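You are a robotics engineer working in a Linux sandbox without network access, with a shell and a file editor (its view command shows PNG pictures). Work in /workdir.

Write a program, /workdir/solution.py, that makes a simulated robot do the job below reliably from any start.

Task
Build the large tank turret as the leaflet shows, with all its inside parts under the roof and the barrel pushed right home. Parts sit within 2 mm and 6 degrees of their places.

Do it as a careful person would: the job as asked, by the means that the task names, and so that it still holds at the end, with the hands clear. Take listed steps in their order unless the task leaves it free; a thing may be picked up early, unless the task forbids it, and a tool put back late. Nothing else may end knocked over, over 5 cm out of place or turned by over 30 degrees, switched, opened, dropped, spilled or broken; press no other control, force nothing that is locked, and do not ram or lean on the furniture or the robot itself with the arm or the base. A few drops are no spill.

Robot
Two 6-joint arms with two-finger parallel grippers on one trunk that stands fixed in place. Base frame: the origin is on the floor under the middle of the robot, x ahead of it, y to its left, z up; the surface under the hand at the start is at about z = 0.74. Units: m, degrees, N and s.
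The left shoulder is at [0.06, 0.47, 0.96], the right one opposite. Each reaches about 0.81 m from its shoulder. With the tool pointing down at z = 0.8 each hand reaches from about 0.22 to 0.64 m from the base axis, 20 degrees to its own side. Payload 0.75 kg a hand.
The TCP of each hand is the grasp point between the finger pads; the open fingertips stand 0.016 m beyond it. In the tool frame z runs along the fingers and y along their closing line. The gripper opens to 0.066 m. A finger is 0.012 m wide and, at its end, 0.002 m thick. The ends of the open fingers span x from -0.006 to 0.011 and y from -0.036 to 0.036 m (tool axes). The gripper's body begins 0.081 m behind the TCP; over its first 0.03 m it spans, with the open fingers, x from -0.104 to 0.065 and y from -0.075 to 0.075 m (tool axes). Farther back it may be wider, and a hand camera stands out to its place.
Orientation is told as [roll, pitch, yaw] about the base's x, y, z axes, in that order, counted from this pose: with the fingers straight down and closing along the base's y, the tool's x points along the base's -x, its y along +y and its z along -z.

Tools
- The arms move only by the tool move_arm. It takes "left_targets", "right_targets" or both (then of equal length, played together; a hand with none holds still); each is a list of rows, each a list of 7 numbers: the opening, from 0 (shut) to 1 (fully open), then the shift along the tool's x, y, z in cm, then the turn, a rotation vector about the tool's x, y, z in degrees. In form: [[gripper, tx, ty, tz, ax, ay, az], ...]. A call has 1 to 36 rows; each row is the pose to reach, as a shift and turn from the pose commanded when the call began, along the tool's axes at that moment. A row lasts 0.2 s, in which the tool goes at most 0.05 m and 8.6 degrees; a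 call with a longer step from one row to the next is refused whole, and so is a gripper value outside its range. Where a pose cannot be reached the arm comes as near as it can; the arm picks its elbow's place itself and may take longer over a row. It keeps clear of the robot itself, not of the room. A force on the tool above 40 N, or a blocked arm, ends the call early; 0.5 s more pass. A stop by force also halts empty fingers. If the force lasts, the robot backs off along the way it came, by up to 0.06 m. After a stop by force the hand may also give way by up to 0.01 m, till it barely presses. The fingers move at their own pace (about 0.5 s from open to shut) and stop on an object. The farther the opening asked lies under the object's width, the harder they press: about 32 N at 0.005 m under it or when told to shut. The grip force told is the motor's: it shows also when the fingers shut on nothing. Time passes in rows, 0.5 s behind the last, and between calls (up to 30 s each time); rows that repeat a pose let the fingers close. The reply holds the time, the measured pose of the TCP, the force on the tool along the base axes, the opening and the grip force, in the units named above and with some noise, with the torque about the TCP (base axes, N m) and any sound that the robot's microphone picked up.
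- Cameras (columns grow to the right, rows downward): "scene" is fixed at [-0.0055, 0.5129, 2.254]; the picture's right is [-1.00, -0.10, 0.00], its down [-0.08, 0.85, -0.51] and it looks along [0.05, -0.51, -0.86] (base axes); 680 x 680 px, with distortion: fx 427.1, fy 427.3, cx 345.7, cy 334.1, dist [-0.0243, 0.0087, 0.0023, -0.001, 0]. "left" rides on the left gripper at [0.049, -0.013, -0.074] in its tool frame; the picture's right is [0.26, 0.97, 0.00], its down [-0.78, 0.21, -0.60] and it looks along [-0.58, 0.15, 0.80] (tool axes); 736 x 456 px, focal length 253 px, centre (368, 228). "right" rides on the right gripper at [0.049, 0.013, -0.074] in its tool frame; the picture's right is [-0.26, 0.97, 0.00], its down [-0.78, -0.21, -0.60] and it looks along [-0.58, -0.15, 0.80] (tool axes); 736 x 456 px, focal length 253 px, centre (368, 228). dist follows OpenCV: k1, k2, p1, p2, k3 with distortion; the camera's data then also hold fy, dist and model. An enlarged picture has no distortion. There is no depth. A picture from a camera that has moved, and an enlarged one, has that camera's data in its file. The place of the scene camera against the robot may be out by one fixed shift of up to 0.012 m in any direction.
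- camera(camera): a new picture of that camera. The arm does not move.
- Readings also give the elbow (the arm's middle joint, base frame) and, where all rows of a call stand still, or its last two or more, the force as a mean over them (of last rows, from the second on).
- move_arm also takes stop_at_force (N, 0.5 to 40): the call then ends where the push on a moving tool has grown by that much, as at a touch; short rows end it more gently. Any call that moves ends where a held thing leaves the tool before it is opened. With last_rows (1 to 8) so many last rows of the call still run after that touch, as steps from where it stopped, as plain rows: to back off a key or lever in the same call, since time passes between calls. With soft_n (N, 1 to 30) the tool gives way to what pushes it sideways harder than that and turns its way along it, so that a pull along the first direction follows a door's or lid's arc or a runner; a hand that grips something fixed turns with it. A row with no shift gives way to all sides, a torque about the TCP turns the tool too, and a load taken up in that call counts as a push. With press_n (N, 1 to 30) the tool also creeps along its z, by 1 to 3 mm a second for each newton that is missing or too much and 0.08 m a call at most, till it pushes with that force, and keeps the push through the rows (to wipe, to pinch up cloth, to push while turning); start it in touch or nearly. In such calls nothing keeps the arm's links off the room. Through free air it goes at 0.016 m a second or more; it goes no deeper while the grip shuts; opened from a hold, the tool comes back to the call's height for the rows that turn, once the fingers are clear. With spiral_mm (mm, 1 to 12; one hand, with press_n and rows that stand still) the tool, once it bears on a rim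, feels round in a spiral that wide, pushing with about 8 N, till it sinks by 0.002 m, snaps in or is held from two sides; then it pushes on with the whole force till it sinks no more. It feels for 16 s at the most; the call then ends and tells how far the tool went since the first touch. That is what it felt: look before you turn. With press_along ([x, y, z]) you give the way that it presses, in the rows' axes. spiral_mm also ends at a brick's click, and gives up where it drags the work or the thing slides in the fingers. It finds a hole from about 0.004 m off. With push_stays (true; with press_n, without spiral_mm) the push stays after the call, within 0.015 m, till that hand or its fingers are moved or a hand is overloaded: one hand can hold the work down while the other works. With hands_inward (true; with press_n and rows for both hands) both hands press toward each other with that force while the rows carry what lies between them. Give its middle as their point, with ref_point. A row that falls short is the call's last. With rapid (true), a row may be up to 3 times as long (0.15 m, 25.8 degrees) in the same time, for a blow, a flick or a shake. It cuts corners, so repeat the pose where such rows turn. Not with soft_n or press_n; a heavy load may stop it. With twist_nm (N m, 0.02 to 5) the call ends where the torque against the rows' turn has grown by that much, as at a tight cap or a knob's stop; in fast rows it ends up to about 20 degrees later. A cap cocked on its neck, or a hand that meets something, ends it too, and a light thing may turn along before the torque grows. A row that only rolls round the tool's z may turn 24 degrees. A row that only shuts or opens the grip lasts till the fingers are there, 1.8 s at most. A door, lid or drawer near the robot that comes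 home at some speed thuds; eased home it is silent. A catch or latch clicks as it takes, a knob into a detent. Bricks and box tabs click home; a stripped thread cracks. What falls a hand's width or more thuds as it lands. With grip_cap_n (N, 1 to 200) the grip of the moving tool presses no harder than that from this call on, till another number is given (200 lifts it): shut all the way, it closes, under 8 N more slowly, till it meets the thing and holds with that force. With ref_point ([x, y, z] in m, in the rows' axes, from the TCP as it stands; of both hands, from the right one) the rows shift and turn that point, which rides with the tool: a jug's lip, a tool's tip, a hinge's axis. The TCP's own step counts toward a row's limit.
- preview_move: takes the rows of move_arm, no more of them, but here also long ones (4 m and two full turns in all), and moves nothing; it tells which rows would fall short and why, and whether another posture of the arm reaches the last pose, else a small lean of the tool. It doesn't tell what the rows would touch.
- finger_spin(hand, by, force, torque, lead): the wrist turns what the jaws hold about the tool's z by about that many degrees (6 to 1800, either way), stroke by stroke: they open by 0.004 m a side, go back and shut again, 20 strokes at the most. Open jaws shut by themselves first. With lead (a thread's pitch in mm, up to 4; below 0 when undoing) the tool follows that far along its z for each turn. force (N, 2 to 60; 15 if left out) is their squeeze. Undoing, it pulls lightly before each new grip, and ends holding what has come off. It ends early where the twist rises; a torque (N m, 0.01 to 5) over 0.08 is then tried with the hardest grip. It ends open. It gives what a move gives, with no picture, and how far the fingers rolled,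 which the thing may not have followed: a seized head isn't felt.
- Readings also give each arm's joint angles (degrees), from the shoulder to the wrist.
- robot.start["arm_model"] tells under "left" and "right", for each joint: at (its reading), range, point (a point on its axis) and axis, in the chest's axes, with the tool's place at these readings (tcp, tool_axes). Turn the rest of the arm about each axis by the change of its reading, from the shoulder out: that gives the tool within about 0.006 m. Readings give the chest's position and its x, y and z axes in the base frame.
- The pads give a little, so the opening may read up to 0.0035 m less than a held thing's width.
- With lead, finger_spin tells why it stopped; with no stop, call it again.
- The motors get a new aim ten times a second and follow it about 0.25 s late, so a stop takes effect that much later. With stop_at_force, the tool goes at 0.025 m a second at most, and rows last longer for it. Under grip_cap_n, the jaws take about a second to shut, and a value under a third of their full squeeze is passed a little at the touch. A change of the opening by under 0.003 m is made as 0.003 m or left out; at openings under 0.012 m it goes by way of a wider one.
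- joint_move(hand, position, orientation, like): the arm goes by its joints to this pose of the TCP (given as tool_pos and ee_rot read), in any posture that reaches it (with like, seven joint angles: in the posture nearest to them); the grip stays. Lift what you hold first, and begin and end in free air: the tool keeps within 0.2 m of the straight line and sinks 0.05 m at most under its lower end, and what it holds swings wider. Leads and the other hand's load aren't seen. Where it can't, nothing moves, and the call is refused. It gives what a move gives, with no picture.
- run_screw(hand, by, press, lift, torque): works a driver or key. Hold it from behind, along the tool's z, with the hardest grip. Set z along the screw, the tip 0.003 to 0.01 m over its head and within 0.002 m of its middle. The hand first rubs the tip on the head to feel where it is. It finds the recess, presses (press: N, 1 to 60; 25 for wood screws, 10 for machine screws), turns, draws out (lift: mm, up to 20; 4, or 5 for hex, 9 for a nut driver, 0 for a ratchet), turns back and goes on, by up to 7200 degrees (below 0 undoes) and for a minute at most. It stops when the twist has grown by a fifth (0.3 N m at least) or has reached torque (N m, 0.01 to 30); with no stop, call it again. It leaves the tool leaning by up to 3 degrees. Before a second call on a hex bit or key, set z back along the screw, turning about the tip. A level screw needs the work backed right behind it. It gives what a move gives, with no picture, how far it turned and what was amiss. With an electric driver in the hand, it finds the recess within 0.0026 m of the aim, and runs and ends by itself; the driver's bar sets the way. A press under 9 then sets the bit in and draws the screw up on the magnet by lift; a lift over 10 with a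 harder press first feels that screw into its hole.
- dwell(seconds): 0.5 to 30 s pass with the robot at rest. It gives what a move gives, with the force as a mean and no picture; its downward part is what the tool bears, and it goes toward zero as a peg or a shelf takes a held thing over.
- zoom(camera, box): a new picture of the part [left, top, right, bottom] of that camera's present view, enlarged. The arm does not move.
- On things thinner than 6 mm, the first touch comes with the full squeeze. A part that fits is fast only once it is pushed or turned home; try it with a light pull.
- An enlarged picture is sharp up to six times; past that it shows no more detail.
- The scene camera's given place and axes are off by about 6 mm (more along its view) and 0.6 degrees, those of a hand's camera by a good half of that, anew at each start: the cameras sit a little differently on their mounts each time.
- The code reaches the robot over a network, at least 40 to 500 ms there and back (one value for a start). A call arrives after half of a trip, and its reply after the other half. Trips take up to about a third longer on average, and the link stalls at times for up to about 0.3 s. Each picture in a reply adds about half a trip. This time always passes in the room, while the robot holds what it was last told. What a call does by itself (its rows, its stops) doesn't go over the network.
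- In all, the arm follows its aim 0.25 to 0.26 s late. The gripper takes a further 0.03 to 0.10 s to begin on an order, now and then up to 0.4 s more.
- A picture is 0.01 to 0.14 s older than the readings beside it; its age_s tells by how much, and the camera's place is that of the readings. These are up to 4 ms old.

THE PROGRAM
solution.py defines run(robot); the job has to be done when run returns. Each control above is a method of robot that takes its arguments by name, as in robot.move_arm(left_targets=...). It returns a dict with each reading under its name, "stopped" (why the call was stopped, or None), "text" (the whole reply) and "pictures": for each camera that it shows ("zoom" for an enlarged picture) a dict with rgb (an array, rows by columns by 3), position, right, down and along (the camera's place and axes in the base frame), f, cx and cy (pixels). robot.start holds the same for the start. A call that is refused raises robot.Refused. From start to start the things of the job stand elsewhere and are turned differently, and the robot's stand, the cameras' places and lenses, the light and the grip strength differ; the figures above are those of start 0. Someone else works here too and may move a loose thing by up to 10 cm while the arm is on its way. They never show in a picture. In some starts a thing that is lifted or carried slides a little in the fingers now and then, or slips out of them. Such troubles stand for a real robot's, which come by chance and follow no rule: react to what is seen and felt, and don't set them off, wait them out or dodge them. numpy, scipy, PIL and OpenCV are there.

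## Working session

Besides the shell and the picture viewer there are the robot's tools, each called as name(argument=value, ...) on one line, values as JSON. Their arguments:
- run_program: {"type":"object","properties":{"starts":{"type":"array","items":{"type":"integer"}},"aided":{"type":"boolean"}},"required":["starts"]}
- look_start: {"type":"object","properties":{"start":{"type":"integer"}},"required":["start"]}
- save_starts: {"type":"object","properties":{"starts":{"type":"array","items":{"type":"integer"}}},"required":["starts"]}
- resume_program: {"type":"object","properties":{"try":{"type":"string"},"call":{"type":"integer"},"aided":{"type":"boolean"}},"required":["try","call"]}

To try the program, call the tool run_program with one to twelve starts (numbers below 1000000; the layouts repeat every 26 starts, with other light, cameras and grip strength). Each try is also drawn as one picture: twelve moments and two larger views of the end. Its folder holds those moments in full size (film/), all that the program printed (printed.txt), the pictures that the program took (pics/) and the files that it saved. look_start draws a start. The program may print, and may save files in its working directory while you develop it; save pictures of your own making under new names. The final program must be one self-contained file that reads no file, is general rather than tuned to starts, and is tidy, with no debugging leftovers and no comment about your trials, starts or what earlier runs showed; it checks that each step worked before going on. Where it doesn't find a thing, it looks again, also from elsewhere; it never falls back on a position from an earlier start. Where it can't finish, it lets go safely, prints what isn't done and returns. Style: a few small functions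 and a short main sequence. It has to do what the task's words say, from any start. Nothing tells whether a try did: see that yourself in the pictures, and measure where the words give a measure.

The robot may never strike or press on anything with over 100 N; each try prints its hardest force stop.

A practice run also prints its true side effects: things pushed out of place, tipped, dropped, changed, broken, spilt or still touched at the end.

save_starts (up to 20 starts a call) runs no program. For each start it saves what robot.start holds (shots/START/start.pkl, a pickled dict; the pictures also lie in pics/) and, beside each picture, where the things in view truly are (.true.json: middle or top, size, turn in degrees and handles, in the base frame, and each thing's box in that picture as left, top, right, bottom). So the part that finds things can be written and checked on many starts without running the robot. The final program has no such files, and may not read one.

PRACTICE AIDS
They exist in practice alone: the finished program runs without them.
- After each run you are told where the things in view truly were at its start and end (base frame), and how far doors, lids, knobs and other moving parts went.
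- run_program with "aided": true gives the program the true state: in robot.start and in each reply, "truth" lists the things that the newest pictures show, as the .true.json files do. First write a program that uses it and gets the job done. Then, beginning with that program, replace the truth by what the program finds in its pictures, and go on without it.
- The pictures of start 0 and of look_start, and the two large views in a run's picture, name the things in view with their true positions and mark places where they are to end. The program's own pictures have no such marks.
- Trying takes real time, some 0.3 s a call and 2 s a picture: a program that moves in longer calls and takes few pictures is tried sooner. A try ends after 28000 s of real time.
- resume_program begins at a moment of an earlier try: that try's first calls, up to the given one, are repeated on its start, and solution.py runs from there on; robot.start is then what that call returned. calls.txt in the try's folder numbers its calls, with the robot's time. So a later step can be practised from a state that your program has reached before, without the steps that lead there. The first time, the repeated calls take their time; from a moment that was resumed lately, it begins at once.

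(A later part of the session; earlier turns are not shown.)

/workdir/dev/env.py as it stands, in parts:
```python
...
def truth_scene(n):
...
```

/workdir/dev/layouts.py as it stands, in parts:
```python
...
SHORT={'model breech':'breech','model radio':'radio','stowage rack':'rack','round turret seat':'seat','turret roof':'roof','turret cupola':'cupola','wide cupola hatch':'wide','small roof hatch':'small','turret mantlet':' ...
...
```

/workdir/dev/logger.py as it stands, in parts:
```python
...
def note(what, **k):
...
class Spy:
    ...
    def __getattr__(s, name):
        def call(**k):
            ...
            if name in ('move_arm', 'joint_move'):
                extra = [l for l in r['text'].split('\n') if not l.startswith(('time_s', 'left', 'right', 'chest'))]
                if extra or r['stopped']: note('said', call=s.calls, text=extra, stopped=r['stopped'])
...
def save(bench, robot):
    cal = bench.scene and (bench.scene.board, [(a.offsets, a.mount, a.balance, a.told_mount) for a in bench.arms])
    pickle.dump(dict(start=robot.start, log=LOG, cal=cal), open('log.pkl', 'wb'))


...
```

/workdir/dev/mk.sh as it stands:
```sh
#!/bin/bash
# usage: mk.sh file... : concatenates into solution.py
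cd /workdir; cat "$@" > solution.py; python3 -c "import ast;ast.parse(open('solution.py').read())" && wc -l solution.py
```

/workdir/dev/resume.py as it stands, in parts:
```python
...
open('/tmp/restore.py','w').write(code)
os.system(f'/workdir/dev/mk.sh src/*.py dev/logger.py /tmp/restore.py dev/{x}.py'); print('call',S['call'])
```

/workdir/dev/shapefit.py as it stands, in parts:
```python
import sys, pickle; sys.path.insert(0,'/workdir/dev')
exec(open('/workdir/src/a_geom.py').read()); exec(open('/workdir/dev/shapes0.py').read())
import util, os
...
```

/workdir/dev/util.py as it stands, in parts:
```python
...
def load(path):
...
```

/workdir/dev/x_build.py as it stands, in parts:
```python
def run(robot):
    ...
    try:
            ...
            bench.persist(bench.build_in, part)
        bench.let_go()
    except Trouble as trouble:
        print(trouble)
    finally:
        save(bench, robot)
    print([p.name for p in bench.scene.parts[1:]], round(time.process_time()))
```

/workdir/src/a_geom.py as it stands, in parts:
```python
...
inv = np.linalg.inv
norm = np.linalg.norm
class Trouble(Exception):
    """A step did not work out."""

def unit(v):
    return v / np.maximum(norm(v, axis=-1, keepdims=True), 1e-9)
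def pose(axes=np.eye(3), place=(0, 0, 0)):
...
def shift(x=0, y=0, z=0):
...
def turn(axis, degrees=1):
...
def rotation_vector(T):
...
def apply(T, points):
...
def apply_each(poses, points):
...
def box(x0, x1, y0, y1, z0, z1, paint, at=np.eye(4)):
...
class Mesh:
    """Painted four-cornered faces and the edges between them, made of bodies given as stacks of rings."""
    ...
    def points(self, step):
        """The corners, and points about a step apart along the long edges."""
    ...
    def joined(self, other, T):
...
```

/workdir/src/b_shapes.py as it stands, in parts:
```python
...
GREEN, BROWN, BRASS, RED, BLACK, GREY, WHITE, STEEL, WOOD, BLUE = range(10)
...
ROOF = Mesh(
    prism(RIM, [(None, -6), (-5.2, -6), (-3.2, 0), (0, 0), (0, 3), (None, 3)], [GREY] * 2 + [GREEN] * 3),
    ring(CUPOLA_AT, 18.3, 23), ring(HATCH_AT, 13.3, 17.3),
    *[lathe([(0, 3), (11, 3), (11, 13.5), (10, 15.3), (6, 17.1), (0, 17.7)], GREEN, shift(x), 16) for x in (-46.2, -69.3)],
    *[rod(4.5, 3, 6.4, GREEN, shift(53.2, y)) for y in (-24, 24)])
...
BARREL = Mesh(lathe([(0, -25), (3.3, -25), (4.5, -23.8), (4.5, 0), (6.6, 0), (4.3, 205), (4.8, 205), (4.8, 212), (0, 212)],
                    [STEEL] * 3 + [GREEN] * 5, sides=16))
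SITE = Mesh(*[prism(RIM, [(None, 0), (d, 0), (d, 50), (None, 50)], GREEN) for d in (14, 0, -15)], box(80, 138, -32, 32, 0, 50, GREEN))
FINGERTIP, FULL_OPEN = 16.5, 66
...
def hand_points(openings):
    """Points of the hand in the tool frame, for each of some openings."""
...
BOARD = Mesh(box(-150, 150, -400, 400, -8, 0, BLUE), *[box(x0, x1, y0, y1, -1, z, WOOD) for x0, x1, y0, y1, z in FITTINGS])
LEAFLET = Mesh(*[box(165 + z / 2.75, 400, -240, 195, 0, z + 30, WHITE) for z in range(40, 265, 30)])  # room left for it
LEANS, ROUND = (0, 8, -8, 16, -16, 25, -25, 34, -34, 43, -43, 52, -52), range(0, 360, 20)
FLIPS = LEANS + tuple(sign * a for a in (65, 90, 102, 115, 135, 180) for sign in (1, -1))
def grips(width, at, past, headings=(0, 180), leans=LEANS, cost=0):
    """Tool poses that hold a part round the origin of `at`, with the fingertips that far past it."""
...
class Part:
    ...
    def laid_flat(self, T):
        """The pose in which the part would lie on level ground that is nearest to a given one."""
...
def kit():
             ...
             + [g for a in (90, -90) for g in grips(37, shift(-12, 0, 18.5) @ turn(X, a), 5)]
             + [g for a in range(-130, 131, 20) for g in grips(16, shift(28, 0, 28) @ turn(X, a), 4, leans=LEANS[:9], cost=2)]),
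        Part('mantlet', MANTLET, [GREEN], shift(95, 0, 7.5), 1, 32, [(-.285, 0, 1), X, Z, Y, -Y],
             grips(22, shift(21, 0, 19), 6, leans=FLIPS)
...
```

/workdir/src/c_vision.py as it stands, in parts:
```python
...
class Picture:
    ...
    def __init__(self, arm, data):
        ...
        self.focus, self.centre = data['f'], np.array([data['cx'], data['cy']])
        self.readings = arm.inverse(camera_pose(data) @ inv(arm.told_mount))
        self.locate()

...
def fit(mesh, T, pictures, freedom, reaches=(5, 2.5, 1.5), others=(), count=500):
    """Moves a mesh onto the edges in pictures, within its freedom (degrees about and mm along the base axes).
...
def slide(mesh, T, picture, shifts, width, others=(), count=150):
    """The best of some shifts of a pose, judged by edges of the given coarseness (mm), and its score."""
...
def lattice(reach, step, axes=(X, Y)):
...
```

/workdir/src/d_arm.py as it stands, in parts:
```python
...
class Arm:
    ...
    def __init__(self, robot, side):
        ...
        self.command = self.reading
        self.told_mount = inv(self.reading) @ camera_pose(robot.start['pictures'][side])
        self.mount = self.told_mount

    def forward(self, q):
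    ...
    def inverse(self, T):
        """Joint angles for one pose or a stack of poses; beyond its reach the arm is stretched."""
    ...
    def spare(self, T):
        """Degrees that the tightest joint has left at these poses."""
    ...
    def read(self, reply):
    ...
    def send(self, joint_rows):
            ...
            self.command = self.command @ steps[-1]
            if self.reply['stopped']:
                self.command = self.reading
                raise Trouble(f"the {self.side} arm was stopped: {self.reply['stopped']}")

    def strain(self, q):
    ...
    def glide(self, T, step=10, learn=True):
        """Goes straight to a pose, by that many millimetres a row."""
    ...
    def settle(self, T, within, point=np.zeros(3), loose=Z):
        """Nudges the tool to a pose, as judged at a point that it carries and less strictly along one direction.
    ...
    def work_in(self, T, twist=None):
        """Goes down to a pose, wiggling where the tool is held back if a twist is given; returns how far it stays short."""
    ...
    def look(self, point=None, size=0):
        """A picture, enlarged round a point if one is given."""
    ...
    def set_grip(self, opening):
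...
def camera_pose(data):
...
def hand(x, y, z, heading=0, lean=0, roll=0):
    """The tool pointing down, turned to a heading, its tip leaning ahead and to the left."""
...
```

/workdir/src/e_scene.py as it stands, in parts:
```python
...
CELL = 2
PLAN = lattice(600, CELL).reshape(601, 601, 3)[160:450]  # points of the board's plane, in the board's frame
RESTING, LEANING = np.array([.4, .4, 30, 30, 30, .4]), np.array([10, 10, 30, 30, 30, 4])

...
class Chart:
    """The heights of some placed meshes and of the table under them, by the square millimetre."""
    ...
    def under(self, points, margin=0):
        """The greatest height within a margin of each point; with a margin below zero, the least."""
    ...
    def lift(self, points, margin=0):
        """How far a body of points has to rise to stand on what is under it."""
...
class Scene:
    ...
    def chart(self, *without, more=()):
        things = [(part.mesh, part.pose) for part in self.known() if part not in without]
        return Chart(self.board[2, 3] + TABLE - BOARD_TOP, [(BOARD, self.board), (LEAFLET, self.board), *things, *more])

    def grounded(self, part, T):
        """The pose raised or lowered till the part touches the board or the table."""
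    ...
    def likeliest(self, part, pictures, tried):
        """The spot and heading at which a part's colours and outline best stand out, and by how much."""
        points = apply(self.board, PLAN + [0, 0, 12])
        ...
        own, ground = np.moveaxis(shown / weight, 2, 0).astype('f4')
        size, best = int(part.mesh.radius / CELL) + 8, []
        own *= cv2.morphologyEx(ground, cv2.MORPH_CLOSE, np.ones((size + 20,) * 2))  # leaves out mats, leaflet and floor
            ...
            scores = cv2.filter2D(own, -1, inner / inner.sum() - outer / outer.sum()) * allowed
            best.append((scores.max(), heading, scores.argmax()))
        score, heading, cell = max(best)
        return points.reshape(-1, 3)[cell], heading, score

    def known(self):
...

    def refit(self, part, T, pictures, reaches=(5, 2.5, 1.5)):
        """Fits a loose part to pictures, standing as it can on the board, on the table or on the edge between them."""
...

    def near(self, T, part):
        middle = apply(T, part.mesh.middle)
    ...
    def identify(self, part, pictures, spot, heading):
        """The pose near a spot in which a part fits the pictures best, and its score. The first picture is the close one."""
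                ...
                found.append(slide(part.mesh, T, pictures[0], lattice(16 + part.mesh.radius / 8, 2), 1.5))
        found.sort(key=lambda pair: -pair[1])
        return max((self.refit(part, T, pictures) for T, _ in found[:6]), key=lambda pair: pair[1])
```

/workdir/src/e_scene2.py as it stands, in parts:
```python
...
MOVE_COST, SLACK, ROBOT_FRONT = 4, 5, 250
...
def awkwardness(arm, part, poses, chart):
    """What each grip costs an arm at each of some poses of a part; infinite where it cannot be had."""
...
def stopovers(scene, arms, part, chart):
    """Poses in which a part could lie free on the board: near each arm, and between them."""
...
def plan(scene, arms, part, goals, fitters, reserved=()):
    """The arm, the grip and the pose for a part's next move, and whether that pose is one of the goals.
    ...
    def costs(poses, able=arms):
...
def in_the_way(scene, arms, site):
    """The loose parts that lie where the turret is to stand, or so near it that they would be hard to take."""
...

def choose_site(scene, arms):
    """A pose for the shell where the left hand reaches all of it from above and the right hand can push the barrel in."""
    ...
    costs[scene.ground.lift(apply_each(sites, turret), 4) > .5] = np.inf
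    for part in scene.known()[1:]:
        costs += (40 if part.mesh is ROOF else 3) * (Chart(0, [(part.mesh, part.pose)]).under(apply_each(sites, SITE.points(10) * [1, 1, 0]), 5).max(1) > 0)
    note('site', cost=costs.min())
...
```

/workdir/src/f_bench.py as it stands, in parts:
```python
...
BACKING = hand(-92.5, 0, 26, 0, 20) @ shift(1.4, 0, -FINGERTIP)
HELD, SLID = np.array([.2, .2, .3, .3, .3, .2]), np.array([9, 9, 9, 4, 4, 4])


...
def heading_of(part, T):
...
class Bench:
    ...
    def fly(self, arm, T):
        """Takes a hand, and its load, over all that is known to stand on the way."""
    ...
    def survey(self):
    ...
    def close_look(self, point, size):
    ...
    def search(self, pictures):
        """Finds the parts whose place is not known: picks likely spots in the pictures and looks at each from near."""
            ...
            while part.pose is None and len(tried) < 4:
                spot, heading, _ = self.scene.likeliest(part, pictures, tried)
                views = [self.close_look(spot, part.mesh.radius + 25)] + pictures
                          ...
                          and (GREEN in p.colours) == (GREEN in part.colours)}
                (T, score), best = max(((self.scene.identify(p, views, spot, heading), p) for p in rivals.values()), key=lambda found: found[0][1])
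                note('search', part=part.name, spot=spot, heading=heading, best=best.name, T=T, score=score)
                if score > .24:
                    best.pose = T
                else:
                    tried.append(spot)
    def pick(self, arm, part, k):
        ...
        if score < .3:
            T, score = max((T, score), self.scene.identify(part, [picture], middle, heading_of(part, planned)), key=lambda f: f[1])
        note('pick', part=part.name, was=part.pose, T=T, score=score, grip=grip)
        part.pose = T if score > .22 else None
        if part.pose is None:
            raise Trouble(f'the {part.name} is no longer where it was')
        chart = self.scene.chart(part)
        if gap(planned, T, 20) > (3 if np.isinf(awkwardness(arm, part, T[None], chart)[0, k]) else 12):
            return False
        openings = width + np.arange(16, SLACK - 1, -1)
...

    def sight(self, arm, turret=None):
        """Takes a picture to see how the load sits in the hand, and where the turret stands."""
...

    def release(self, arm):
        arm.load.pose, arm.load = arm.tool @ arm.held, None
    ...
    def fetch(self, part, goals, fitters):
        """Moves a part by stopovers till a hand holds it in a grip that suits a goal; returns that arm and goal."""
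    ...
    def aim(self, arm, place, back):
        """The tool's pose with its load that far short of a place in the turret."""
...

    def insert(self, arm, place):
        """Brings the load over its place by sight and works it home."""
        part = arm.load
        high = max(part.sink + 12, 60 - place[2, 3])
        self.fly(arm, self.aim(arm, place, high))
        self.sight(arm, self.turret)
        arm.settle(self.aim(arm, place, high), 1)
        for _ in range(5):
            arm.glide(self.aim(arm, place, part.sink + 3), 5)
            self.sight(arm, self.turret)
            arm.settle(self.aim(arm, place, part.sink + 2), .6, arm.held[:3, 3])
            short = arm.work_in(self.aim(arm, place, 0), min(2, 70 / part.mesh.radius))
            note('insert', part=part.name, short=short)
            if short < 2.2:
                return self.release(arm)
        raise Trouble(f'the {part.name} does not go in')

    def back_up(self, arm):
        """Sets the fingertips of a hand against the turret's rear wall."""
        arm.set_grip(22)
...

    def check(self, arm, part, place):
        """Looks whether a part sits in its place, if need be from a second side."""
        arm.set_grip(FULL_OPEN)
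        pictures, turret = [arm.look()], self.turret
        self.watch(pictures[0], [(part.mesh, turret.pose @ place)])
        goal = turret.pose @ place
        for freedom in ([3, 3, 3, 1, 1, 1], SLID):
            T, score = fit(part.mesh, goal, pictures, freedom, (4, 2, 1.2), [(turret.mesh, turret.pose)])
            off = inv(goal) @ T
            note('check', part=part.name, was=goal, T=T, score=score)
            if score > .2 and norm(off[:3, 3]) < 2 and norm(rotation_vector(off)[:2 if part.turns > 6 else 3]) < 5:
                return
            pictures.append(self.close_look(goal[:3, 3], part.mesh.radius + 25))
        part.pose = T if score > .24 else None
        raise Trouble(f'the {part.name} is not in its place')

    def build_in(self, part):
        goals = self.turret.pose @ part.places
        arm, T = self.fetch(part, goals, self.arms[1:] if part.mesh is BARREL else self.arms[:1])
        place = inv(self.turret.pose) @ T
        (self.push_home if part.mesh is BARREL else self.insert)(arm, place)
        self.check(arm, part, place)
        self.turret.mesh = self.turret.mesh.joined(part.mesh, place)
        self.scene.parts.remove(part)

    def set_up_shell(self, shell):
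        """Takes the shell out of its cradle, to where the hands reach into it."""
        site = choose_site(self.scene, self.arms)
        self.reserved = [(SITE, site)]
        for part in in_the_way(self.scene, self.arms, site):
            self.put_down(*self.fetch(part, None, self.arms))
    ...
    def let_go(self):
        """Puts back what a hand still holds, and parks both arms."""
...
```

```bash
cd /workdir && python3 - <<'E'
import re
def sub(f,a,b,n=1):
    s=open(f).read(); assert s.count(a)>=1,(f,a); open(f,'w').write(s.replace(a,b) if n==0 else s.replace(a,b,n))
sub('src/c_vision.py',"        self.readings = arm.inverse(camera_pose(data) @ inv(arm.told_mount))\n","        self.readings = arm.inverse(arm.reading)\n")
sub('src/d_arm.py',"""        self.told_mount = inv(self.reading) @ camera_pose(robot.start['pictures'][side])
        self.mount = self.told_mount
""","""        self.mount = inv(self.reading) @ camera_pose(robot.start['pictures'][side])
""")
sub('src/d_arm.py',"""            if self.reply['stopped']:
                self.command = self.reading
                raise Trouble(f"the {self.side} arm was stopped: {self.reply['stopped']}")
""","""            if self.reply['stopped'] or 'out of reach' in self.reply['text']:
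                self.command = self.reading
                raise Trouble(f"the {self.side} arm was stopped: {self.reply['stopped'] or 'out of reach'}")
""")
sub('src/b_shapes.py',"LEANS, ROUND =","TRUNK = Mesh(box(0, 175, -700, 700, 0, 850, BLACK))  # room left for the plate that the arms stand on, in the base frame\nLEANS, ROUND =")
sub('src/e_scene.py',"[(BOARD, self.board), (LEAFLET, self.board), *things, *more]","[(BOARD, self.board), (LEAFLET, self.board), (TRUNK, np.eye(4)), *things, *more]")
sub('src/e_scene2.py',"(40 if part.mesh is ROOF else 3)","(12 if part.mesh is ROOF else 3)")
sub('dev/logger.py',"(a.offsets, a.mount, a.balance, a.told_mount)","(a.offsets, a.mount, a.balance, None)")
sub('dev/logger.py',"if not l.startswith(('time_s', 'left', 'right', 'chest'))]","if not l.startswith(('time_s', 'left_', 'right_', 'chest'))]")
E
cd dev; python3 - <<'E'
from env import *
arms,S=truth_scene(2); p=[p for p in S.parts if p.name=='mantlet'][0]
print(len(p.grips),p.pose, S.board[:3,3])
chart=S.chart(p)
for a in arms:
    c=awkwardness(a,p,p.pose[None],chart)[0]; tools=p.pose@p.grips
    sp=np.minimum(a.spare(tools),a.spare(shift(z=50)@tools))
    for k in np.argsort(-sp)[:14]: print(a.side,p.widths[k],tools[k][:3,2],sp[k].round(),c[k],chart.lift(apply(tools[k],hand_points(p.widths[k]+SLACK))).round(1))
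L=pickle.load(open('../runs/028_start2/log.pkl','rb')); st=[k for w,k in L['log'] if w=='state'][-1]; print(st['poses'][6])
E
```

```text
187 [[  -0.62    0.77   -0.18  569.08]
 [  -0.74   -0.64   -0.21 -126.41]
 [  -0.27    0.      0.96  749.37]
 [   0.      0.      0.      1.  ]] [485.  50. 748.]
left 40 [-0. -0. -1.] -11.0 inf 12.1
left 40 [-0.1  -0.12 -0.99] -11.0 inf 60.7
left 40 [ 0.09  0.11 -0.99] -11.0 inf -2.5
left 40 [ 0.18  0.21 -0.96] -11.0 inf -23.4
left 40 [-0.1  -0.12 -0.99] -11.0 inf -23.8
left 40 [-0.2  -0.24 -0.95] -11.0 inf 6.7
left 40 [ 0.18  0.21 -0.96] -11.0 inf -23.4
left 40 [-0.2  -0.24 -0.95] -11.0 inf 111.0
left 40 [-0. -0. -1.] -11.0 inf -24.5
left 40 [ 0.09  0.11 -0.99] -11.0 inf -23.9
left 5 [ 0.18  0.21 -0.96] -11.0 inf -26.7
left 5 [ 0.18  0.21 -0.96] -11.0 inf -26.7
left 5 [ 0.38  0.02 -0.92] -11.0 inf -25.5
left 5 [-0.04  0.38 -0.92] -11.0 inf -19.4
right 22 [ 0.26  0.31 -0.91] 20.0 1.0340256734402415 -6.4
right 40 [ 0.26  0.31 -0.91] 19.0 4.053769120314789 -23.0
right 5 [ 0.38  0.02 -0.92] 18.0 4.02908150530426 -25.5
right 5 [ 0.38  0.02 -0.92] 18.0 4.030817726387718 -25.5
right 5 [ 0.28  0.12 -0.95] 18.0 3.8975928650124976 -26.0
right 5 [ 0.28  0.12 -0.95] 18.0 3.9044857638378447 -26.0
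right 22 [ 0.17  0.69 -0.7 ] 18.0 inf 20.8
right 5 [ 0.48 -0.08 -0.87] 18.0 4.319916415351415 -25.0
right 22 [ 0.17  0.69 -0.7 ] 18.0 inf 20.8
right 22 [ 0.87  0.03 -0.5 ] 18.0 inf 55.8
right 22 [ 0.87  0.03 -0.5 ] 18.0 inf 31.1
right 22 [ 0.43 -0.02 -0.9 ] 17.0 5.167339992518886 -2.0
right 5 [ 0.48 -0.08 -0.87] 17.0 4.331843463893141 -25.0
right 5 [ 0.38  0.02 -0.92] 17.0 4.073666908967569 -25.5
[[  -0.61    0.19    0.77  549.66]
 [  -0.73    0.22   -0.64 -119.63]
 [  -0.29   -0.96    0.01  768.15]
 [   0.      0.      0.      1.  ]]
```

```bash
cd /workdir/dev && python3 - <<'E'
from env import *
import collections
R=collections.defaultdict(list)
for n in range(26):
    T={}
    for cam in ('scene','left','right'):
        for x in json.load(open(f'/workdir/shots/{n}/pics/000_{cam}.true.json'))['things']:
            if 'centre' in x: T[SHORT.get(x['name'],x['name']),tuple(x['centre'])]=x
    for (k,c),x in T.items():
        if k in('mantlet',): R[k].append((n,round(x['tilt']),round(c[2]*1000)))
        elif x['tilt']>3 and k not in('barrel','leaflet'): R[k].append((n,round(x['tilt']),round(c[2]*1000)))
for k,v in R.items(): print(k,v)
E
python3 view.py ../runs/028_start13 32 87 88 89 90 91 95
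```

```text
Traceback (most recent call last):
  File "<stdin>", line 11, in <module>
KeyError: 'tilt'
```

View /workdir/pics/sheet.png

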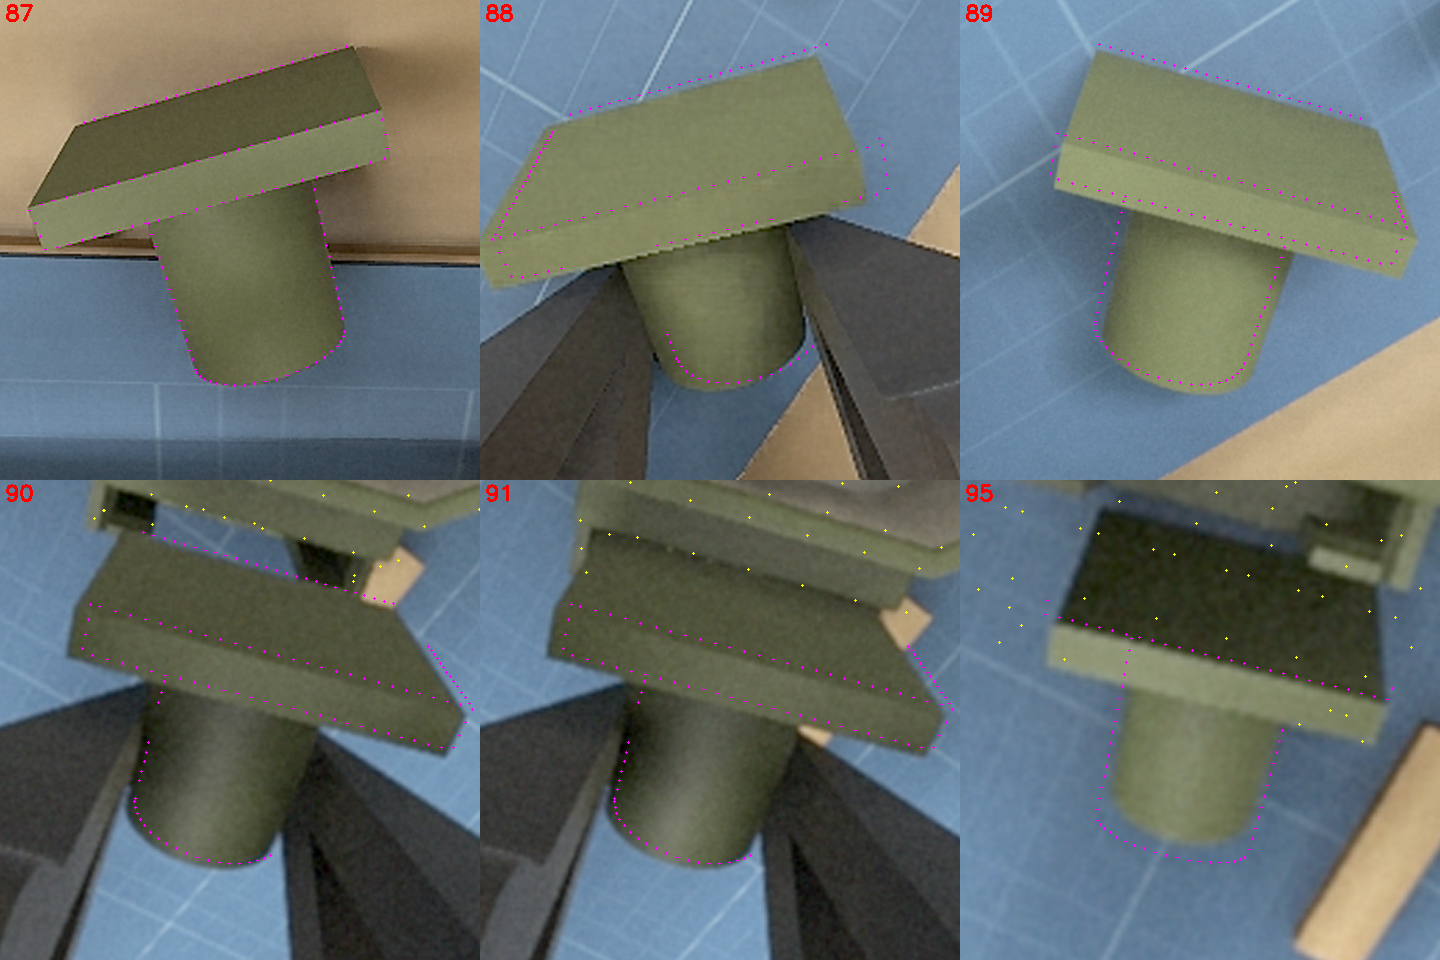

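```bash
cd /workdir/dev && python3 - <<'E'
from env import *
import collections
R=collections.defaultdict(list)
for n in range(26):
    T={}
    for cam in ('scene','left','right'):
        for x in json.load(open(f'/workdir/shots/{n}/pics/000_{cam}.true.json'))['things']:
            if 'tilt' in x: T[SHORT.get(x['name'],x['name']),tuple(x['centre'])]=x
    for (k,c),x in T.items():
        if k in('mantlet',): R[k].append((n,round(x['tilt']),round(c[2]*1000)))
        elif x['tilt']>3 and k not in('barrel','leaflet'): R[k].append((n,round(x['tilt']),round(c[2]*1000)))
for k,v in R.items(): print(k,v)
E
```

```text
mantlet [(0, 16, 763), (1, 16, 755), (2, 16, 763), (3, 16, 763), (4, 16, 763), (5, 16, 763), (6, 16, 763), (7, 16, 763), (8, 16, 763), (9, 16, 763), (10, 16, 763), (11, 16, 755), (12, 16, 763), (13, 0, 759), (14, 16, 763), (15, 16, 763), (16, 16, 763), (17, 16, 763), (18, 16, 763), (19, 16, 763), (20, 16, 763), (21, 16, 763), (22, 16, 763), (23, 16, 763), (24, 16, 763), (25, 16, 763)]
small [(1, 27, 754), (2, 35, 755), (5, 25, 754), (9, 4, 758), (10, 27, 754), (11, 5, 750), (12, 35, 755), (17, 26, 754), (18, 5, 750), (20, 30, 754), (21, 29, 754), (23, 29, 754), (25, 32, 754)]
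breech [(2, 13, 762), (22, 90, 751), (25, 29, 766)]
rack [(3, 13, 761), (5, 90, 753), (9, 10, 760), (19, 24, 759)]
seat [(5, 138, 756), (6, 79, 750), (10, 79, 750), (25, 79, 750)]
roof [(7, 5, 758), (19, 5, 758)]
cupola [(11, 16, 755), (19, 19, 756), (24, 14, 755)]
wide [(16, 27, 755)]
radio [(18, 21, 758), (20, 17, 758), (23, 19, 757)]
```

```bash
cd /workdir && cat > /tmp/sub.py <<'E'
def sub(f,a,b):
    f='/workdir/'+f; s=open(f).read(); assert s.count(a)==1,(f,s.count(a),a); open(f,'w').write(s.replace(a,b))
def swap(f,start,end,new):
    "replaces from the line holding start up to (not including) the one holding end"
    f='/workdir/'+f; s=open(f).read(); i=s.index(start); j=s.index(end,i+1) if end else len(s); open(f,'w').write(s[:i]+new+s[j:])
E
python3 - <<'E'
import sys; sys.path.insert(0,'/tmp')
from sub import *
sub('src/a_geom.py',"def unit(v):","def best(found):\n    \"\"\"Of some (thing, score) pairs, the one with the highest score.\"\"\"\n    return max(found, key=lambda pair: pair[1])\n\n\ndef unit(v):")
sub('src/b_shapes.py',"[(-.285, 0, 1), X, Z, Y, -Y]","[(-.285, 0, 1), X, Z, (-.33, 1, 0), (-.33, -1, 0)]")
sub('src/e_scene.py',"size, best = int(part.mesh.radius / CELL) + 8, []","size, peaks = int(part.mesh.radius / CELL) + 8, []")
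sub('src/e_scene.py',"best.append((scores.max()","peaks.append((scores.max()")
sub('src/e_scene.py',"score, heading, cell = max(best)\n        return points.reshape(-1, 3)[cell], heading, score","_, heading, cell = max(peaks)\n        return points.reshape(-1, 3)[cell], heading")
sub('src/e_scene.py',"best stand out, and by how much.","stand out best.")
swap('src/e_scene.py',"    def refit(self","    def near(",'''    def on_turret(self, part, T):
        turret = self.parts[0]
        return part is not turret and turret.pose is not None and Chart(0, [(turret.mesh, turret.pose)]).under(apply(T, part.points), -2).max() > 0

    def refit(self, part, T, pictures):
        """Fits a loose part to pictures, standing as it can on the board, on the table or on the edge between them."""
        others = [(p.mesh, p.pose) for p in self.near(T, part)]

        def fitted(P, freedom):
            for reaches in ((5, 2.5), (2.5, 1.5)):
                P, score = fit(part.mesh, self.grounded(part, P), pictures, freedom, reaches, others, 300)
            return P, score

        flat = fitted(part.laid_flat(T), RESTING)
        if self.on_turret(part, T):
            return best([flat, fit(part.mesh, T, pictures, SLID, others=others)])
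        if np.ptp(self.ground.under(apply(T, part.points), -2)) == 0 and flat[1] > .4:
            return flat
        leaning = fitted(T, LEANING)
        return leaning if leaning[1] > 1.1 * flat[1] else flat

''')
sub('src/e_scene.py',"RESTING, LEANING = np.array([.4, .4, 30, 30, 30, .4]), np.array([10, 10, 30, 30, 30, 4])",
"""# How far a fit may move a thing: degrees about the base axes, and millimetres along them.
RESTING, LEANING, STANDING = [.4, .4, 30, 30, 30, .4], [10, 10, 30, 30, 30, 4], [.3, .3, 2, 3, 3, .7]
HELD, SLID, SEATED = [.2, .2, .3, .3, .3, .2], [9, 9, 9, 4, 4, 4], [3, 3, 3, 1, 1, 1]""")
sub('src/f_bench.py',"HELD, SLID = np.array([.2, .2, .3, .3, .3, .2]), np.array([9, 9, 9, 4, 4, 4])\n","TRIES = [(0, 0), (0, 0), (1.5, 0), (-1.5, 0), (0, 1.5), (0, -1.5)]  # where a part is offered to its place\n")
sub('src/e_scene.py',"""        found.sort(key=lambda pair: -pair[1])
        return max((self.refit(part, T, pictures) for T, _ in found[:6]), key=lambda pair: pair[1])
""","""        fits = [self.refit(part, T, pictures) for T, _ in sorted(found, key=lambda pair: -pair[1])[:8]]
        return best((T, score * (1 if T[2, :3] @ part.rests[0][2, :3] > .75 else .85)) for T, score in fits)  # upright is likelier
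""")
sub('src/f_bench.py',"spot, heading, _ = self","spot, heading = self")
sub('src/f_bench.py',"""                (T, score), best = max(((self.scene.identify(p, views, spot, heading), p) for p in rivals.values()), key=lambda found: found[0][1])
                note('search', part=part.name, spot=spot, heading=heading, best=best.name, T=T, score=score)
                if score > .24:
                    best.pose = T
""","""                found = {p: self.scene.identify(p, views, spot, heading) for p in rivals.values()}
                winner = max(found, key=lambda p: found[p][1])
                note('search', part=part.name, spot=spot, heading=heading, best=winner.name, T=found[winner][0], score=found[winner][1])
                if found[winner][1] > .22:
                    winner.pose = found[winner][0]
""")
sub('src/f_bench.py',"T, score = max((T, score), self.scene.identify(part, [picture], middle, heading_of(part, planned)), key=lambda f: f[1])","T, score = best([(T, score), self.scene.identify(part, [picture], middle, heading_of(part, planned))])")
swap('src/f_bench.py',"    def sight(self","    def release(",'''    def sight(self, arm):
        """Takes a picture to see how the load sits in the hand."""
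        part, picture = arm.load, arm.look()
        others = [(p.mesh, p.pose) for p in self.scene.near(picture.tool @ arm.held, part)]
        (T, score), (slid, better) = (fit(part.mesh, picture.tool @ arm.held, [picture], freedom, reaches, others)
                                      for freedom, reaches in ((HELD, (2.5, 1.5, 1)), (SLID, (7, 4, 2, 1))))
        if better > 1.2 * score:
            T, score = slid, better
        note('sight', part=part.name, was=picture.tool @ arm.held, T=T, score=score, opening=arm.opening)
        if score < .1:
            raise Trouble(f'the {part.name} has slipped')
        arm.held = inv(picture.tool) @ T
        return picture

    def watch(self, picture, others=()):
        """Follows the turret, which stands loose on the board; returns whether the picture shows it."""
        turret = self.turret
        start = self.scene.grounded(turret, turret.laid_flat(turret.pose))
        T, score = fit(turret.mesh, start, [picture], STANDING, (5, 2.5, 1.2), others, 1200)
        if score < .35:
            moved, _ = best(slide(turret.mesh, start @ turn(Z, a), picture, lattice(24, 2), 1.5, others, 600) for a in range(-12, 13, 2))
            T, score = best([(T, score), fit(turret.mesh, moved, [picture], STANDING, (5, 2.5, 1.2), others, 1200)])
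        note('watch', was=turret.pose, T=T, score=score)
        if score > .27:
            turret.pose = T
        return score > .27

    def need_turret(self, picture, others=()):
        if not self.watch(picture, others):
            self.turret.pose = None
            raise Trouble('the turret is no longer where it was')

    def sight_both(self, arm):
        """Sees how the load sits in the hand and where the turret stands, unless the roof hides it."""
        picture = self.sight(arm)
        if arm.load.mesh is not ROOF:
            self.need_turret(picture, [(arm.load.mesh, picture.tool @ arm.held)])

''')
swap('src/f_bench.py',"    def insert(self","    def back_up(",'''    def insert(self, arm, place):
        """Brings the load over its place by sight and works it home."""
        part = arm.load
        high = max(part.sink + 12, 60 - place[2, 3])
        self.fly(arm, self.aim(arm, place, high))
        self.sight_both(arm)
        arm.settle(self.aim(arm, place, high), 1)
        for offset in TRIES:
            offered = shift(*offset) @ place
            arm.glide(self.aim(arm, offered, part.sink + 3), 5)
            self.sight_both(arm)
            arm.settle(self.aim(arm, offered, part.sink + 2), .6, arm.held[:3, 3])
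            short = arm.work_in(self.aim(arm, offered, 0), min(2, 70 / part.mesh.radius))
            note('insert', part=part.name, short=short)
            if short < 2.2:
                return self.release(arm)
        raise Trouble(f'the {part.name} does not go in')

''')
sub('src/f_bench.py',"""            self.sight(arm, self.turret)
            arm.glide(self.aim(arm, place, sink + 5), 3)
            self.sight(arm, self.turret)
""","""            self.sight_both(arm)
            arm.glide(self.aim(arm, place, sink + 5), 3)
            self.sight_both(arm)
""")
swap('src/f_bench.py',"    def check(self","    def set_up_shell(",'''    def check(self, arm, part, place):
        """Looks whether a part sits in its place, if need be from a second side."""
        arm.set_grip(FULL_OPEN)
        pictures, turret = [arm.look()], self.turret
        for watch, freedom in ((self.watch, SEATED), (self.need_turret, SLID)):
            if watch(pictures[-1], [(part.mesh, part.pose)]):
                goal = turret.pose @ place
                T, score = fit(part.mesh, goal, pictures, freedom, (4, 2, 1.2), [(turret.mesh, turret.pose)])
                off = inv(goal) @ T
                note('check', part=part.name, was=goal, T=T, score=score)
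                if score > .2 and norm(off[:3, 3]) < 2 and norm(rotation_vector(off)[:2 if part.turns > 6 else 3]) < 5:
                    return
            if len(pictures) == 1:
                pictures.append(self.close_look(apply(turret.pose, place[:3, 3] / 2), 110))
        T, score = best([(T, score), self.scene.refit(part, part.pose, pictures)])
        part.pose = T if score > .24 else None
        raise Trouble(f'the {part.name} is not in its place')

    def build_in(self, part):
        if part.mesh is ROOF:
            self.need_turret(self.close_look(self.turret.pose[:3, 3], 110))
        goals = self.turret.pose @ part.places
        arm, T = self.fetch(part, goals, self.arms[1:] if part.mesh is BARREL else self.arms[:1])
        place = inv(self.turret.pose) @ T
        (self.push_home if part.mesh is BARREL else self.insert)(arm, place)
        self.check(arm, part, place)
        self.turret.mesh = self.turret.mesh.joined(part.mesh, place)
        self.scene.parts.remove(part)

''')
sub('src/f_bench.py',"""            self.turret.pose = None
            raise Trouble('the turret is no longer where it was')
""","""            self.turret.pose = None
            raise Trouble('the turret is no longer where it was')
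        return True
""")
sub('src/f_bench.py',"""                    if part.pose is None:
                        self.search(self.survey())
                if part.pose is None:
                    break
""","""                    if part.pose is None or self.turret.pose is None:
                        self.search(self.survey())
                if part.pose is None or self.turret.pose is None:
                    break
""")
sub('dev/x_build.py',"""        bench.let_go()
    except Trouble as trouble:
        print(trouble)
""","""        bench.let_go()
    except Trouble as trouble:
        print(trouble)
        bench.let_go()
""")
E
cd dev; (python3 t_plan.py 13 19 22 21 2 > /tmp/p1.txt 2>&1 &) ; python3 t_plan.py 6 11 5 10 25 > /tmp/p2.txt 2>&1; sleep 15; cat /tmp/p1.txt /tmp/p2.txt
```

```text
13 board [435. -50.] site [435. 200.] -120 cost 12.3 | clear roof FAIL!!!; shell L12>12/w6; rack L8>8/w26; radio L16>16/w30; seat L8>8/w22; seat FAIL!!!; breec L8>8/w24; mantl R8>8/w22(8) L24>8/w22; roof FAIL!!!; small R0>0/w5 L0>0/w5; cupol R8>8/w46 L0>0/w46; wide  R0>0/w13 L8>8/w13; barre R19>16/w12; 29 s
19 board [535. 100.] site [435. 230.] -120 cost 11.9 | clear rack L0>0/w26; clear seat L0>0/w22; clear breech L0>0/w24; shell L12>12/w6; rack L0>0/w26; radio L16>16/w30; seat L8>8/w22; seat L8>8/w22; breec L0>0/w24; mantl L49>49/w40(20) L16>0/w22; roof L16>16/w24; small R8>8/w19(11) L16>16/w5; cupol R8>8/w46(9) L25>25/w46; wide  R8>8/w13(8) L25>25/w13; barre R17>16/w12; 30 s
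22 board [485. -50.] site [385. 150.] -110 cost 9.0 | clear rack L0>0/w26; clear seat L8>8/w22; shell L18>18/w6; rack L0>0/w26; radio L16>16/w30; seat R16>16/w22(7) L8>8/w22; seat L8>8/w22; breec FAIL!!!; mantl R8>8/w22(10) L16>0/w22; roof L0>0/w24; small R16>16/w5(8) L16>16/w5; cupol R8>8/w46(8) L8>8/w46; wide  R8>8/w13 L8>8/w13; barre R9>8/w12; 30 s
21 board [435.   0.] site [385. 200.] -110 cost 0.0 | shell L9>9/w6; rack L8>8/w26; radio L16>16/w30; seat L0>0/w22; seat L16>16/w22; breec L0>0/w24; mantl R8>8/w22(9) L24>8/w22; roof L0>0/w24; small R8>8/w5 L8>8/w5; cupol R8>8/w46 L0>0/w46; wide  R8>8/w13 L0>0/w13; barre R13>8/w12; 27 s
2 board [485.  50.] site [385. 210.] -110 cost 0.0 | shell L12>12/w6; rack L0>0/w26; radio L16>16/w30; seat L0>0/w22; seat R8>8/w22 L8>8/w22; breec L8>8/w24; mantl R16>16/w22(8) L16>0/w22; roof L0>0/w24; small R8>8/w5 L8>8/w5; cupol R16>16/w46 L0>0/w46; wide  R8>8/w13 L8>8/w13; barre R17>16/w12; 27 s
6 board [535.  50.] site [435. 200.] -120 cost 0.3 | shell L18>18/w6; rack L34>34/w26(11) L0>0/w26; radio L16>16/w30; seat L14>14/w22(15) L45>34/w22; seat ?; breec L0>0/w24; mantl L27>27/w40(15) L16>0/w22; roof L0>0/w24; small R16>16/w5(10) L16>16/w19; cupol R25>25/w46(10) L25>25/w46; wide  R25>25/w13(9) L25>25/w13; barre R17>16/w12; 28 s
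11 board [535. 150.] site [435. 220.] -120 cost 10.6 | clear rack L0>0/w26; clear radio L0>0/w30; clear breech L8>8/w24; shell L12>12/w6; rack L0>0/w26; radio L16>16/w30; seat L8>8/w22; seat ?; breec L0>0/w24; mantl L16>0/w22; roof L0>0/w24; small R16>16/w19(13) L34>34/w5; cupol R16>16/w46(11) L34>34/w46; wide  R16>16/w13(9) L25>25/w13; barre R19>16/w12; 28 s
5 board [485.  50.] site [415. 210.] -110 cost 6.3 | clear radio L0>0/w30; clear seat L8>8/w22; shell L12>12/w6; rack L0>0/w56(26) L38>52/w56 L8>8/w26; radio L16>16/w30; seat L23>36/w22(18) L14>14/w22 L45>34/w22; seat L0>0/w22; breec L0>0/w24; mantl R29>29/w5(15) L16>0/w22; roof L0>0/w24; small R8>8/w5 L8>8/w5; cupol R8>8/w46 L0>0/w46; wide  R8>8/w13 L8>8/w13; barre R17>16/w12; 34 s
10 board [435.  50.] site [395. 210.] -110 cost 3.0 | clear radio L8>8/w16; shell L9>9/w6; rack R8>8/w26(10) L8>8/w26; radio L16>16/w30; seat L0>0/w22; seat L27>27/w22(11) L45>34/w22; breec L16>16/w24; mantl R8>8/w22(8) L16>0/w22; roof L0>0/w24; small R8>8/w5 L8>8/w5; cupol R8>8/w46 L0>0/w46; wide  R8>8/w13 L8>8/w13; barre R19>16/w12; 30 s
25 board [435.  50.] site [395. 210.] -110 cost 3.0 | clear seat L0>0/w22; shell L9>9/w6; rack R8>8/w26(10) L0>0/w26; radio L16>16/w30; seat L11>11/w22(14) L45>34/w22; seat L8>8/w22; breec L8>8/w24; mantl R8>8/w22(8) L16>0/w22; roof L0>0/w24; small R8>8/w5 L8>8/w5; cupol R8>8/w46 L0>0/w46; wide  R8>8/w13 L8>8/w13; barre R19>16/w12; 31 s
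```

```bash
cd /workdir && python3 - <<'E'
import sys; sys.path.insert(0,'/tmp')
from sub import *
swap('src/e_scene2.py',"    for part in scene.known()[1:]:\n        costs +=",None,'''    roofs = []
    for part in scene.known()[1:]:
        covered = Chart(0, [(part.mesh, part.pose)]).under(apply_each(sites, SITE.points(10) * [1, 1, 0]), 5).max(1) > 0
        costs += (8 if part.mesh is ROOF else 3) * covered
        roofs += [(part, covered)] * (part.mesh is ROOF)
    for k in np.argsort(costs):  # the roof is large, and may find no other place
        if not any(covered[k] and not len(stopovers(scene, arms, roof, scene.chart(roof, more=[(SITE, sites[k])]))) for roof, covered in roofs):
            note('site', cost=costs[k])
            return sites[k]
    raise Trouble('there is no room for the turret')
''')
E
cd dev; python3 t_plan.py 13 & python3 - <<'E'
from env import *
arms,S=truth_scene(22); p=[p for p in S.parts if p.name=='breech'][0]
print(len(p.grips),p.pose, S.board[:3,3])
chart=S.chart(p)
for a in arms[:1]:
    c=awkwardness(a,p,p.pose[None],chart)[0]; tools=p.pose@p.grips
    sp=np.minimum(a.spare(tools),a.spare(shift(z=50)@tools))
    for k in np.argsort(-sp)[:34]: print(a.side,p.widths[k],tools[k][:3,2],p.grips[k][:3,2],sp[k].round(),c[k],chart.lift(apply(tools[k],hand_points(p.widths[k]+SLACK))).round(1))
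E
wait
```

```text
206 [[  0.36  -0.     0.93 667.89]
 [  0.93   0.    -0.36 236.59]
 [  0.     1.     0.   752.  ]
 [  0.     0.     0.     1.  ]] [485. -50. 748.]
left 16 [ 0.48 -0.48 -0.74] [-0.28 -0.74  0.62] 6.0 inf 5.4
left 16 [ 0.39 -0.6  -0.69] [-0.42 -0.69  0.58] 2.0 inf 5.0
left 16 [ 0.39 -0.6  -0.69] [-0.42 -0.69  0.58] 1.0 inf 12.7
left 16 [ 0.3  -0.71 -0.64] [-0.56 -0.64  0.53] -5.0 inf 10.0
left 16 [ 0.3  -0.71 -0.64] [-0.56 -0.64  0.53] -6.0 inf 29.7
left 37 [ 0.  0. -1.] [ 0. -1. -0.] -11.0 inf 157.5
left 37 [-0. -0. -1.] [-0. -1. -0.] -11.0 inf 157.5
left 37 [-0.05 -0.13 -0.99] [-0.14 -0.99 -0.  ] -12.0 inf 149.0
left 37 [ 0.05  0.13 -0.99] [ 0.14 -0.99 -0.  ] -12.0 inf 165.4
left 16 [-0.05 -0.13 -0.99] [-0.14 -0.99 -0.  ] -12.0 inf -7.4
left 37 [-0.05 -0.13 -0.99] [-0.14 -0.99 -0.  ] -12.0 inf 149.2
left 37 [ 0.05  0.13 -0.99] [ 0.14 -0.99 -0.  ] -12.0 inf 185.6
left 16 [-0.1  -0.26 -0.96] [-0.28 -0.96 -0.  ] -12.0 inf -6.8
left 37 [ 0.1   0.26 -0.96] [ 0.28 -0.96 -0.  ] -12.0 inf 179.6
left 37 [-0.1  -0.26 -0.96] [-0.28 -0.96 -0.  ] -12.0 inf 138.3
left 16 [-0.1  -0.26 -0.96] [-0.28 -0.96 -0.  ] -12.0 inf -6.8
left 37 [ 0.1   0.26 -0.96] [ 0.28 -0.96 -0.  ] -12.0 inf 193.0
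left 37 [-0.1  -0.26 -0.96] [-0.28 -0.96 -0.  ] -12.0 inf -5.8
left 16 [-0.37 -0.01 -0.93] [-0.14 -0.93 -0.34] -13.0 inf -3.4
left 16 [ 0.27 -0.25 -0.93] [-0.14 -0.93  0.34] -13.0 inf -3.4
left 16 [-0.41 -0.14 -0.9 ] [-0.28 -0.9  -0.33] -13.0 inf 193.3
left 16 [-0.15 -0.39 -0.91] [-0.42 -0.91 -0.  ] -13.0 inf -6.3
left 37 [ 0.15  0.39 -0.91] [ 0.42 -0.91 -0.  ] -13.0 inf 198.2
left 37 [-0.15 -0.39 -0.91] [-0.42 -0.91 -0.  ] -13.0 inf 124.9
left 16 [-0.41 -0.14 -0.9 ] [-0.28 -0.9  -0.33] -13.0 inf -2.8
left 16 [-0.15 -0.39 -0.91] [-0.42 -0.91 -0.  ] -13.0 inf -6.3
left 37 [ 0.15  0.39 -0.91] [ 0.42 -0.91 -0.  ] -13.0 inf 202.4
left 37 [-0.15 -0.39 -0.91] [-0.42 -0.91 -0.  ] -13.0 inf -5.4
left 16 [ 0.21 -0.38 -0.9 ] [-0.28 -0.9   0.33] -13.0 inf -2.8
left 16 [-0.44 -0.28 -0.85] [-0.42 -0.85 -0.31] -14.0 inf -2.4
left 16 [-0.44 -0.28 -0.85] [-0.42 -0.85 -0.31] -14.0 inf -2.4
left 16 [ 0.14 -0.51 -0.85] [-0.42 -0.85  0.31] -14.0 inf -2.4
left 16 [-0.2  -0.52 -0.83] [-0.56 -0.83 -0.  ] -14.0 inf -5.9
left 37 [ 0.2   0.52 -0.83] [ 0.56 -0.83 -0.  ] -14.0 inf 207.4
13 board [435. -50.] site [435. 200.] -120 cost 8.3 | clear roof FAIL!!!; shell L12>12/w6; rack L8>8/w26; radio L16>16/w30; seat L8>8/w22; seat FAIL!!!; breec L8>8/w24; mantl R8>8/w22(8) L24>8/w22; roof FAIL!!!; small R0>0/w5 L0>0/w5; cupol R8>8/w46 L0>0/w46; wide  R0>0/w13 L8>8/w13; barre R19>16/w12; 33 s
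```

```bash
cd /workdir && python3 - <<'E'
import sys; sys.path.insert(0,'/tmp')
from sub import *
swap('src/e_scene2.py',"    roofs = []\n",None,'''    covers = {part: Chart(0, [(part.mesh, part.pose)]).under(apply_each(sites, SITE.points(10) * [1, 1, 0]), 5).max(1) > 0
              for part in scene.known()[1:]}
    costs += sum(covered * (8 if part.mesh is ROOF else 3) for part, covered in covers.items())
    for _ in range(12):
        site = sites[costs.argmin()]
        stuck = [part for part in in_the_way(scene, arms, site) if not can_clear(scene, arms, part, site)]
        if not stuck:
            break
        costs += 6 * covers[stuck[0]] + 30 * (norm(sites[:, :2, 3] - site[:2, 3], axis=1) < 25)
    note('site', cost=costs.min())
    return site
''')
sub('src/e_scene2.py',"def choose_site(",'''def can_clear(scene, arms, part, site):
    try:
        return plan(scene, arms, part, None, arms, [(SITE, site)])
    except Trouble:
        return False


def choose_site(''')
sub('src/b_shapes.py',"""             + [g for a in range(-130, 131, 20)""","""             + grips(40, shift(z=5), 3, (90, 270), [sign * a for a in range(95, 150, 10) for sign in (1, -1)], cost=3)
             + [g for a in range(-130, 131, 20)""")
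E
cd dev; python3 t_plan.py 13 & python3 t_plan.py 22; wait;  python3 - <<'E'
from env import *
L=pickle.load(open('../runs/017_start22/log.pkl','rb'))
for w,k in L['log']:
    if w=='search' and k['best']=='breech': print(k['T'],k['score'])
E
```

```text
13 board [435. -50.] site [345. 210.] -90 cost 17.0 | clear seat L0>0/w22; clear roof L0>0/w24; shell L12>12/w6; rack L8>8/w26; radio L16>16/w30; seat L0>0/w22; seat L8>8/w22; breec L0>0/w24; mantl R8>8/w22(8) L24>8/w22; roof L0>0/w24; small R0>0/w5 L8>8/w5; cupol R8>8/w46 L0>0/w46; wide  R0>0/w13 L8>8/w13; barre R13>13/w12; 38 s
22 board [485. -50.] site [385. 150.] -110 cost 9.0 | clear rack L0>0/w26; clear seat L8>8/w22; shell L18>18/w6; rack L0>0/w26; radio L16>16/w30; seat R16>16/w22(7) L8>8/w22; seat L8>8/w22; breec L35>35/w40(36) L0>0/w37 L40>50/w16 L0>0/w24; mantl R8>8/w22(10) L16>0/w22; roof L0>0/w24; small R16>16/w5(8) L16>16/w5; cupol R8>8/w46(8) L8>8/w46; wide  R8>8/w13 L8>8/w13; barre R9>8/w12; 40 s
[[  0.32   0.01   0.95 675.5 ]
 [  0.95   0.01  -0.32 240.25]
 [ -0.01   1.    -0.   751.28]
 [  0.     0.     0.     1.  ]] 0.27960454470190926
```

```bash
cd /workdir && dev/mk.sh src/*.py dev/logger.py dev/x_build.py
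```

```text
1397 solution.py
```

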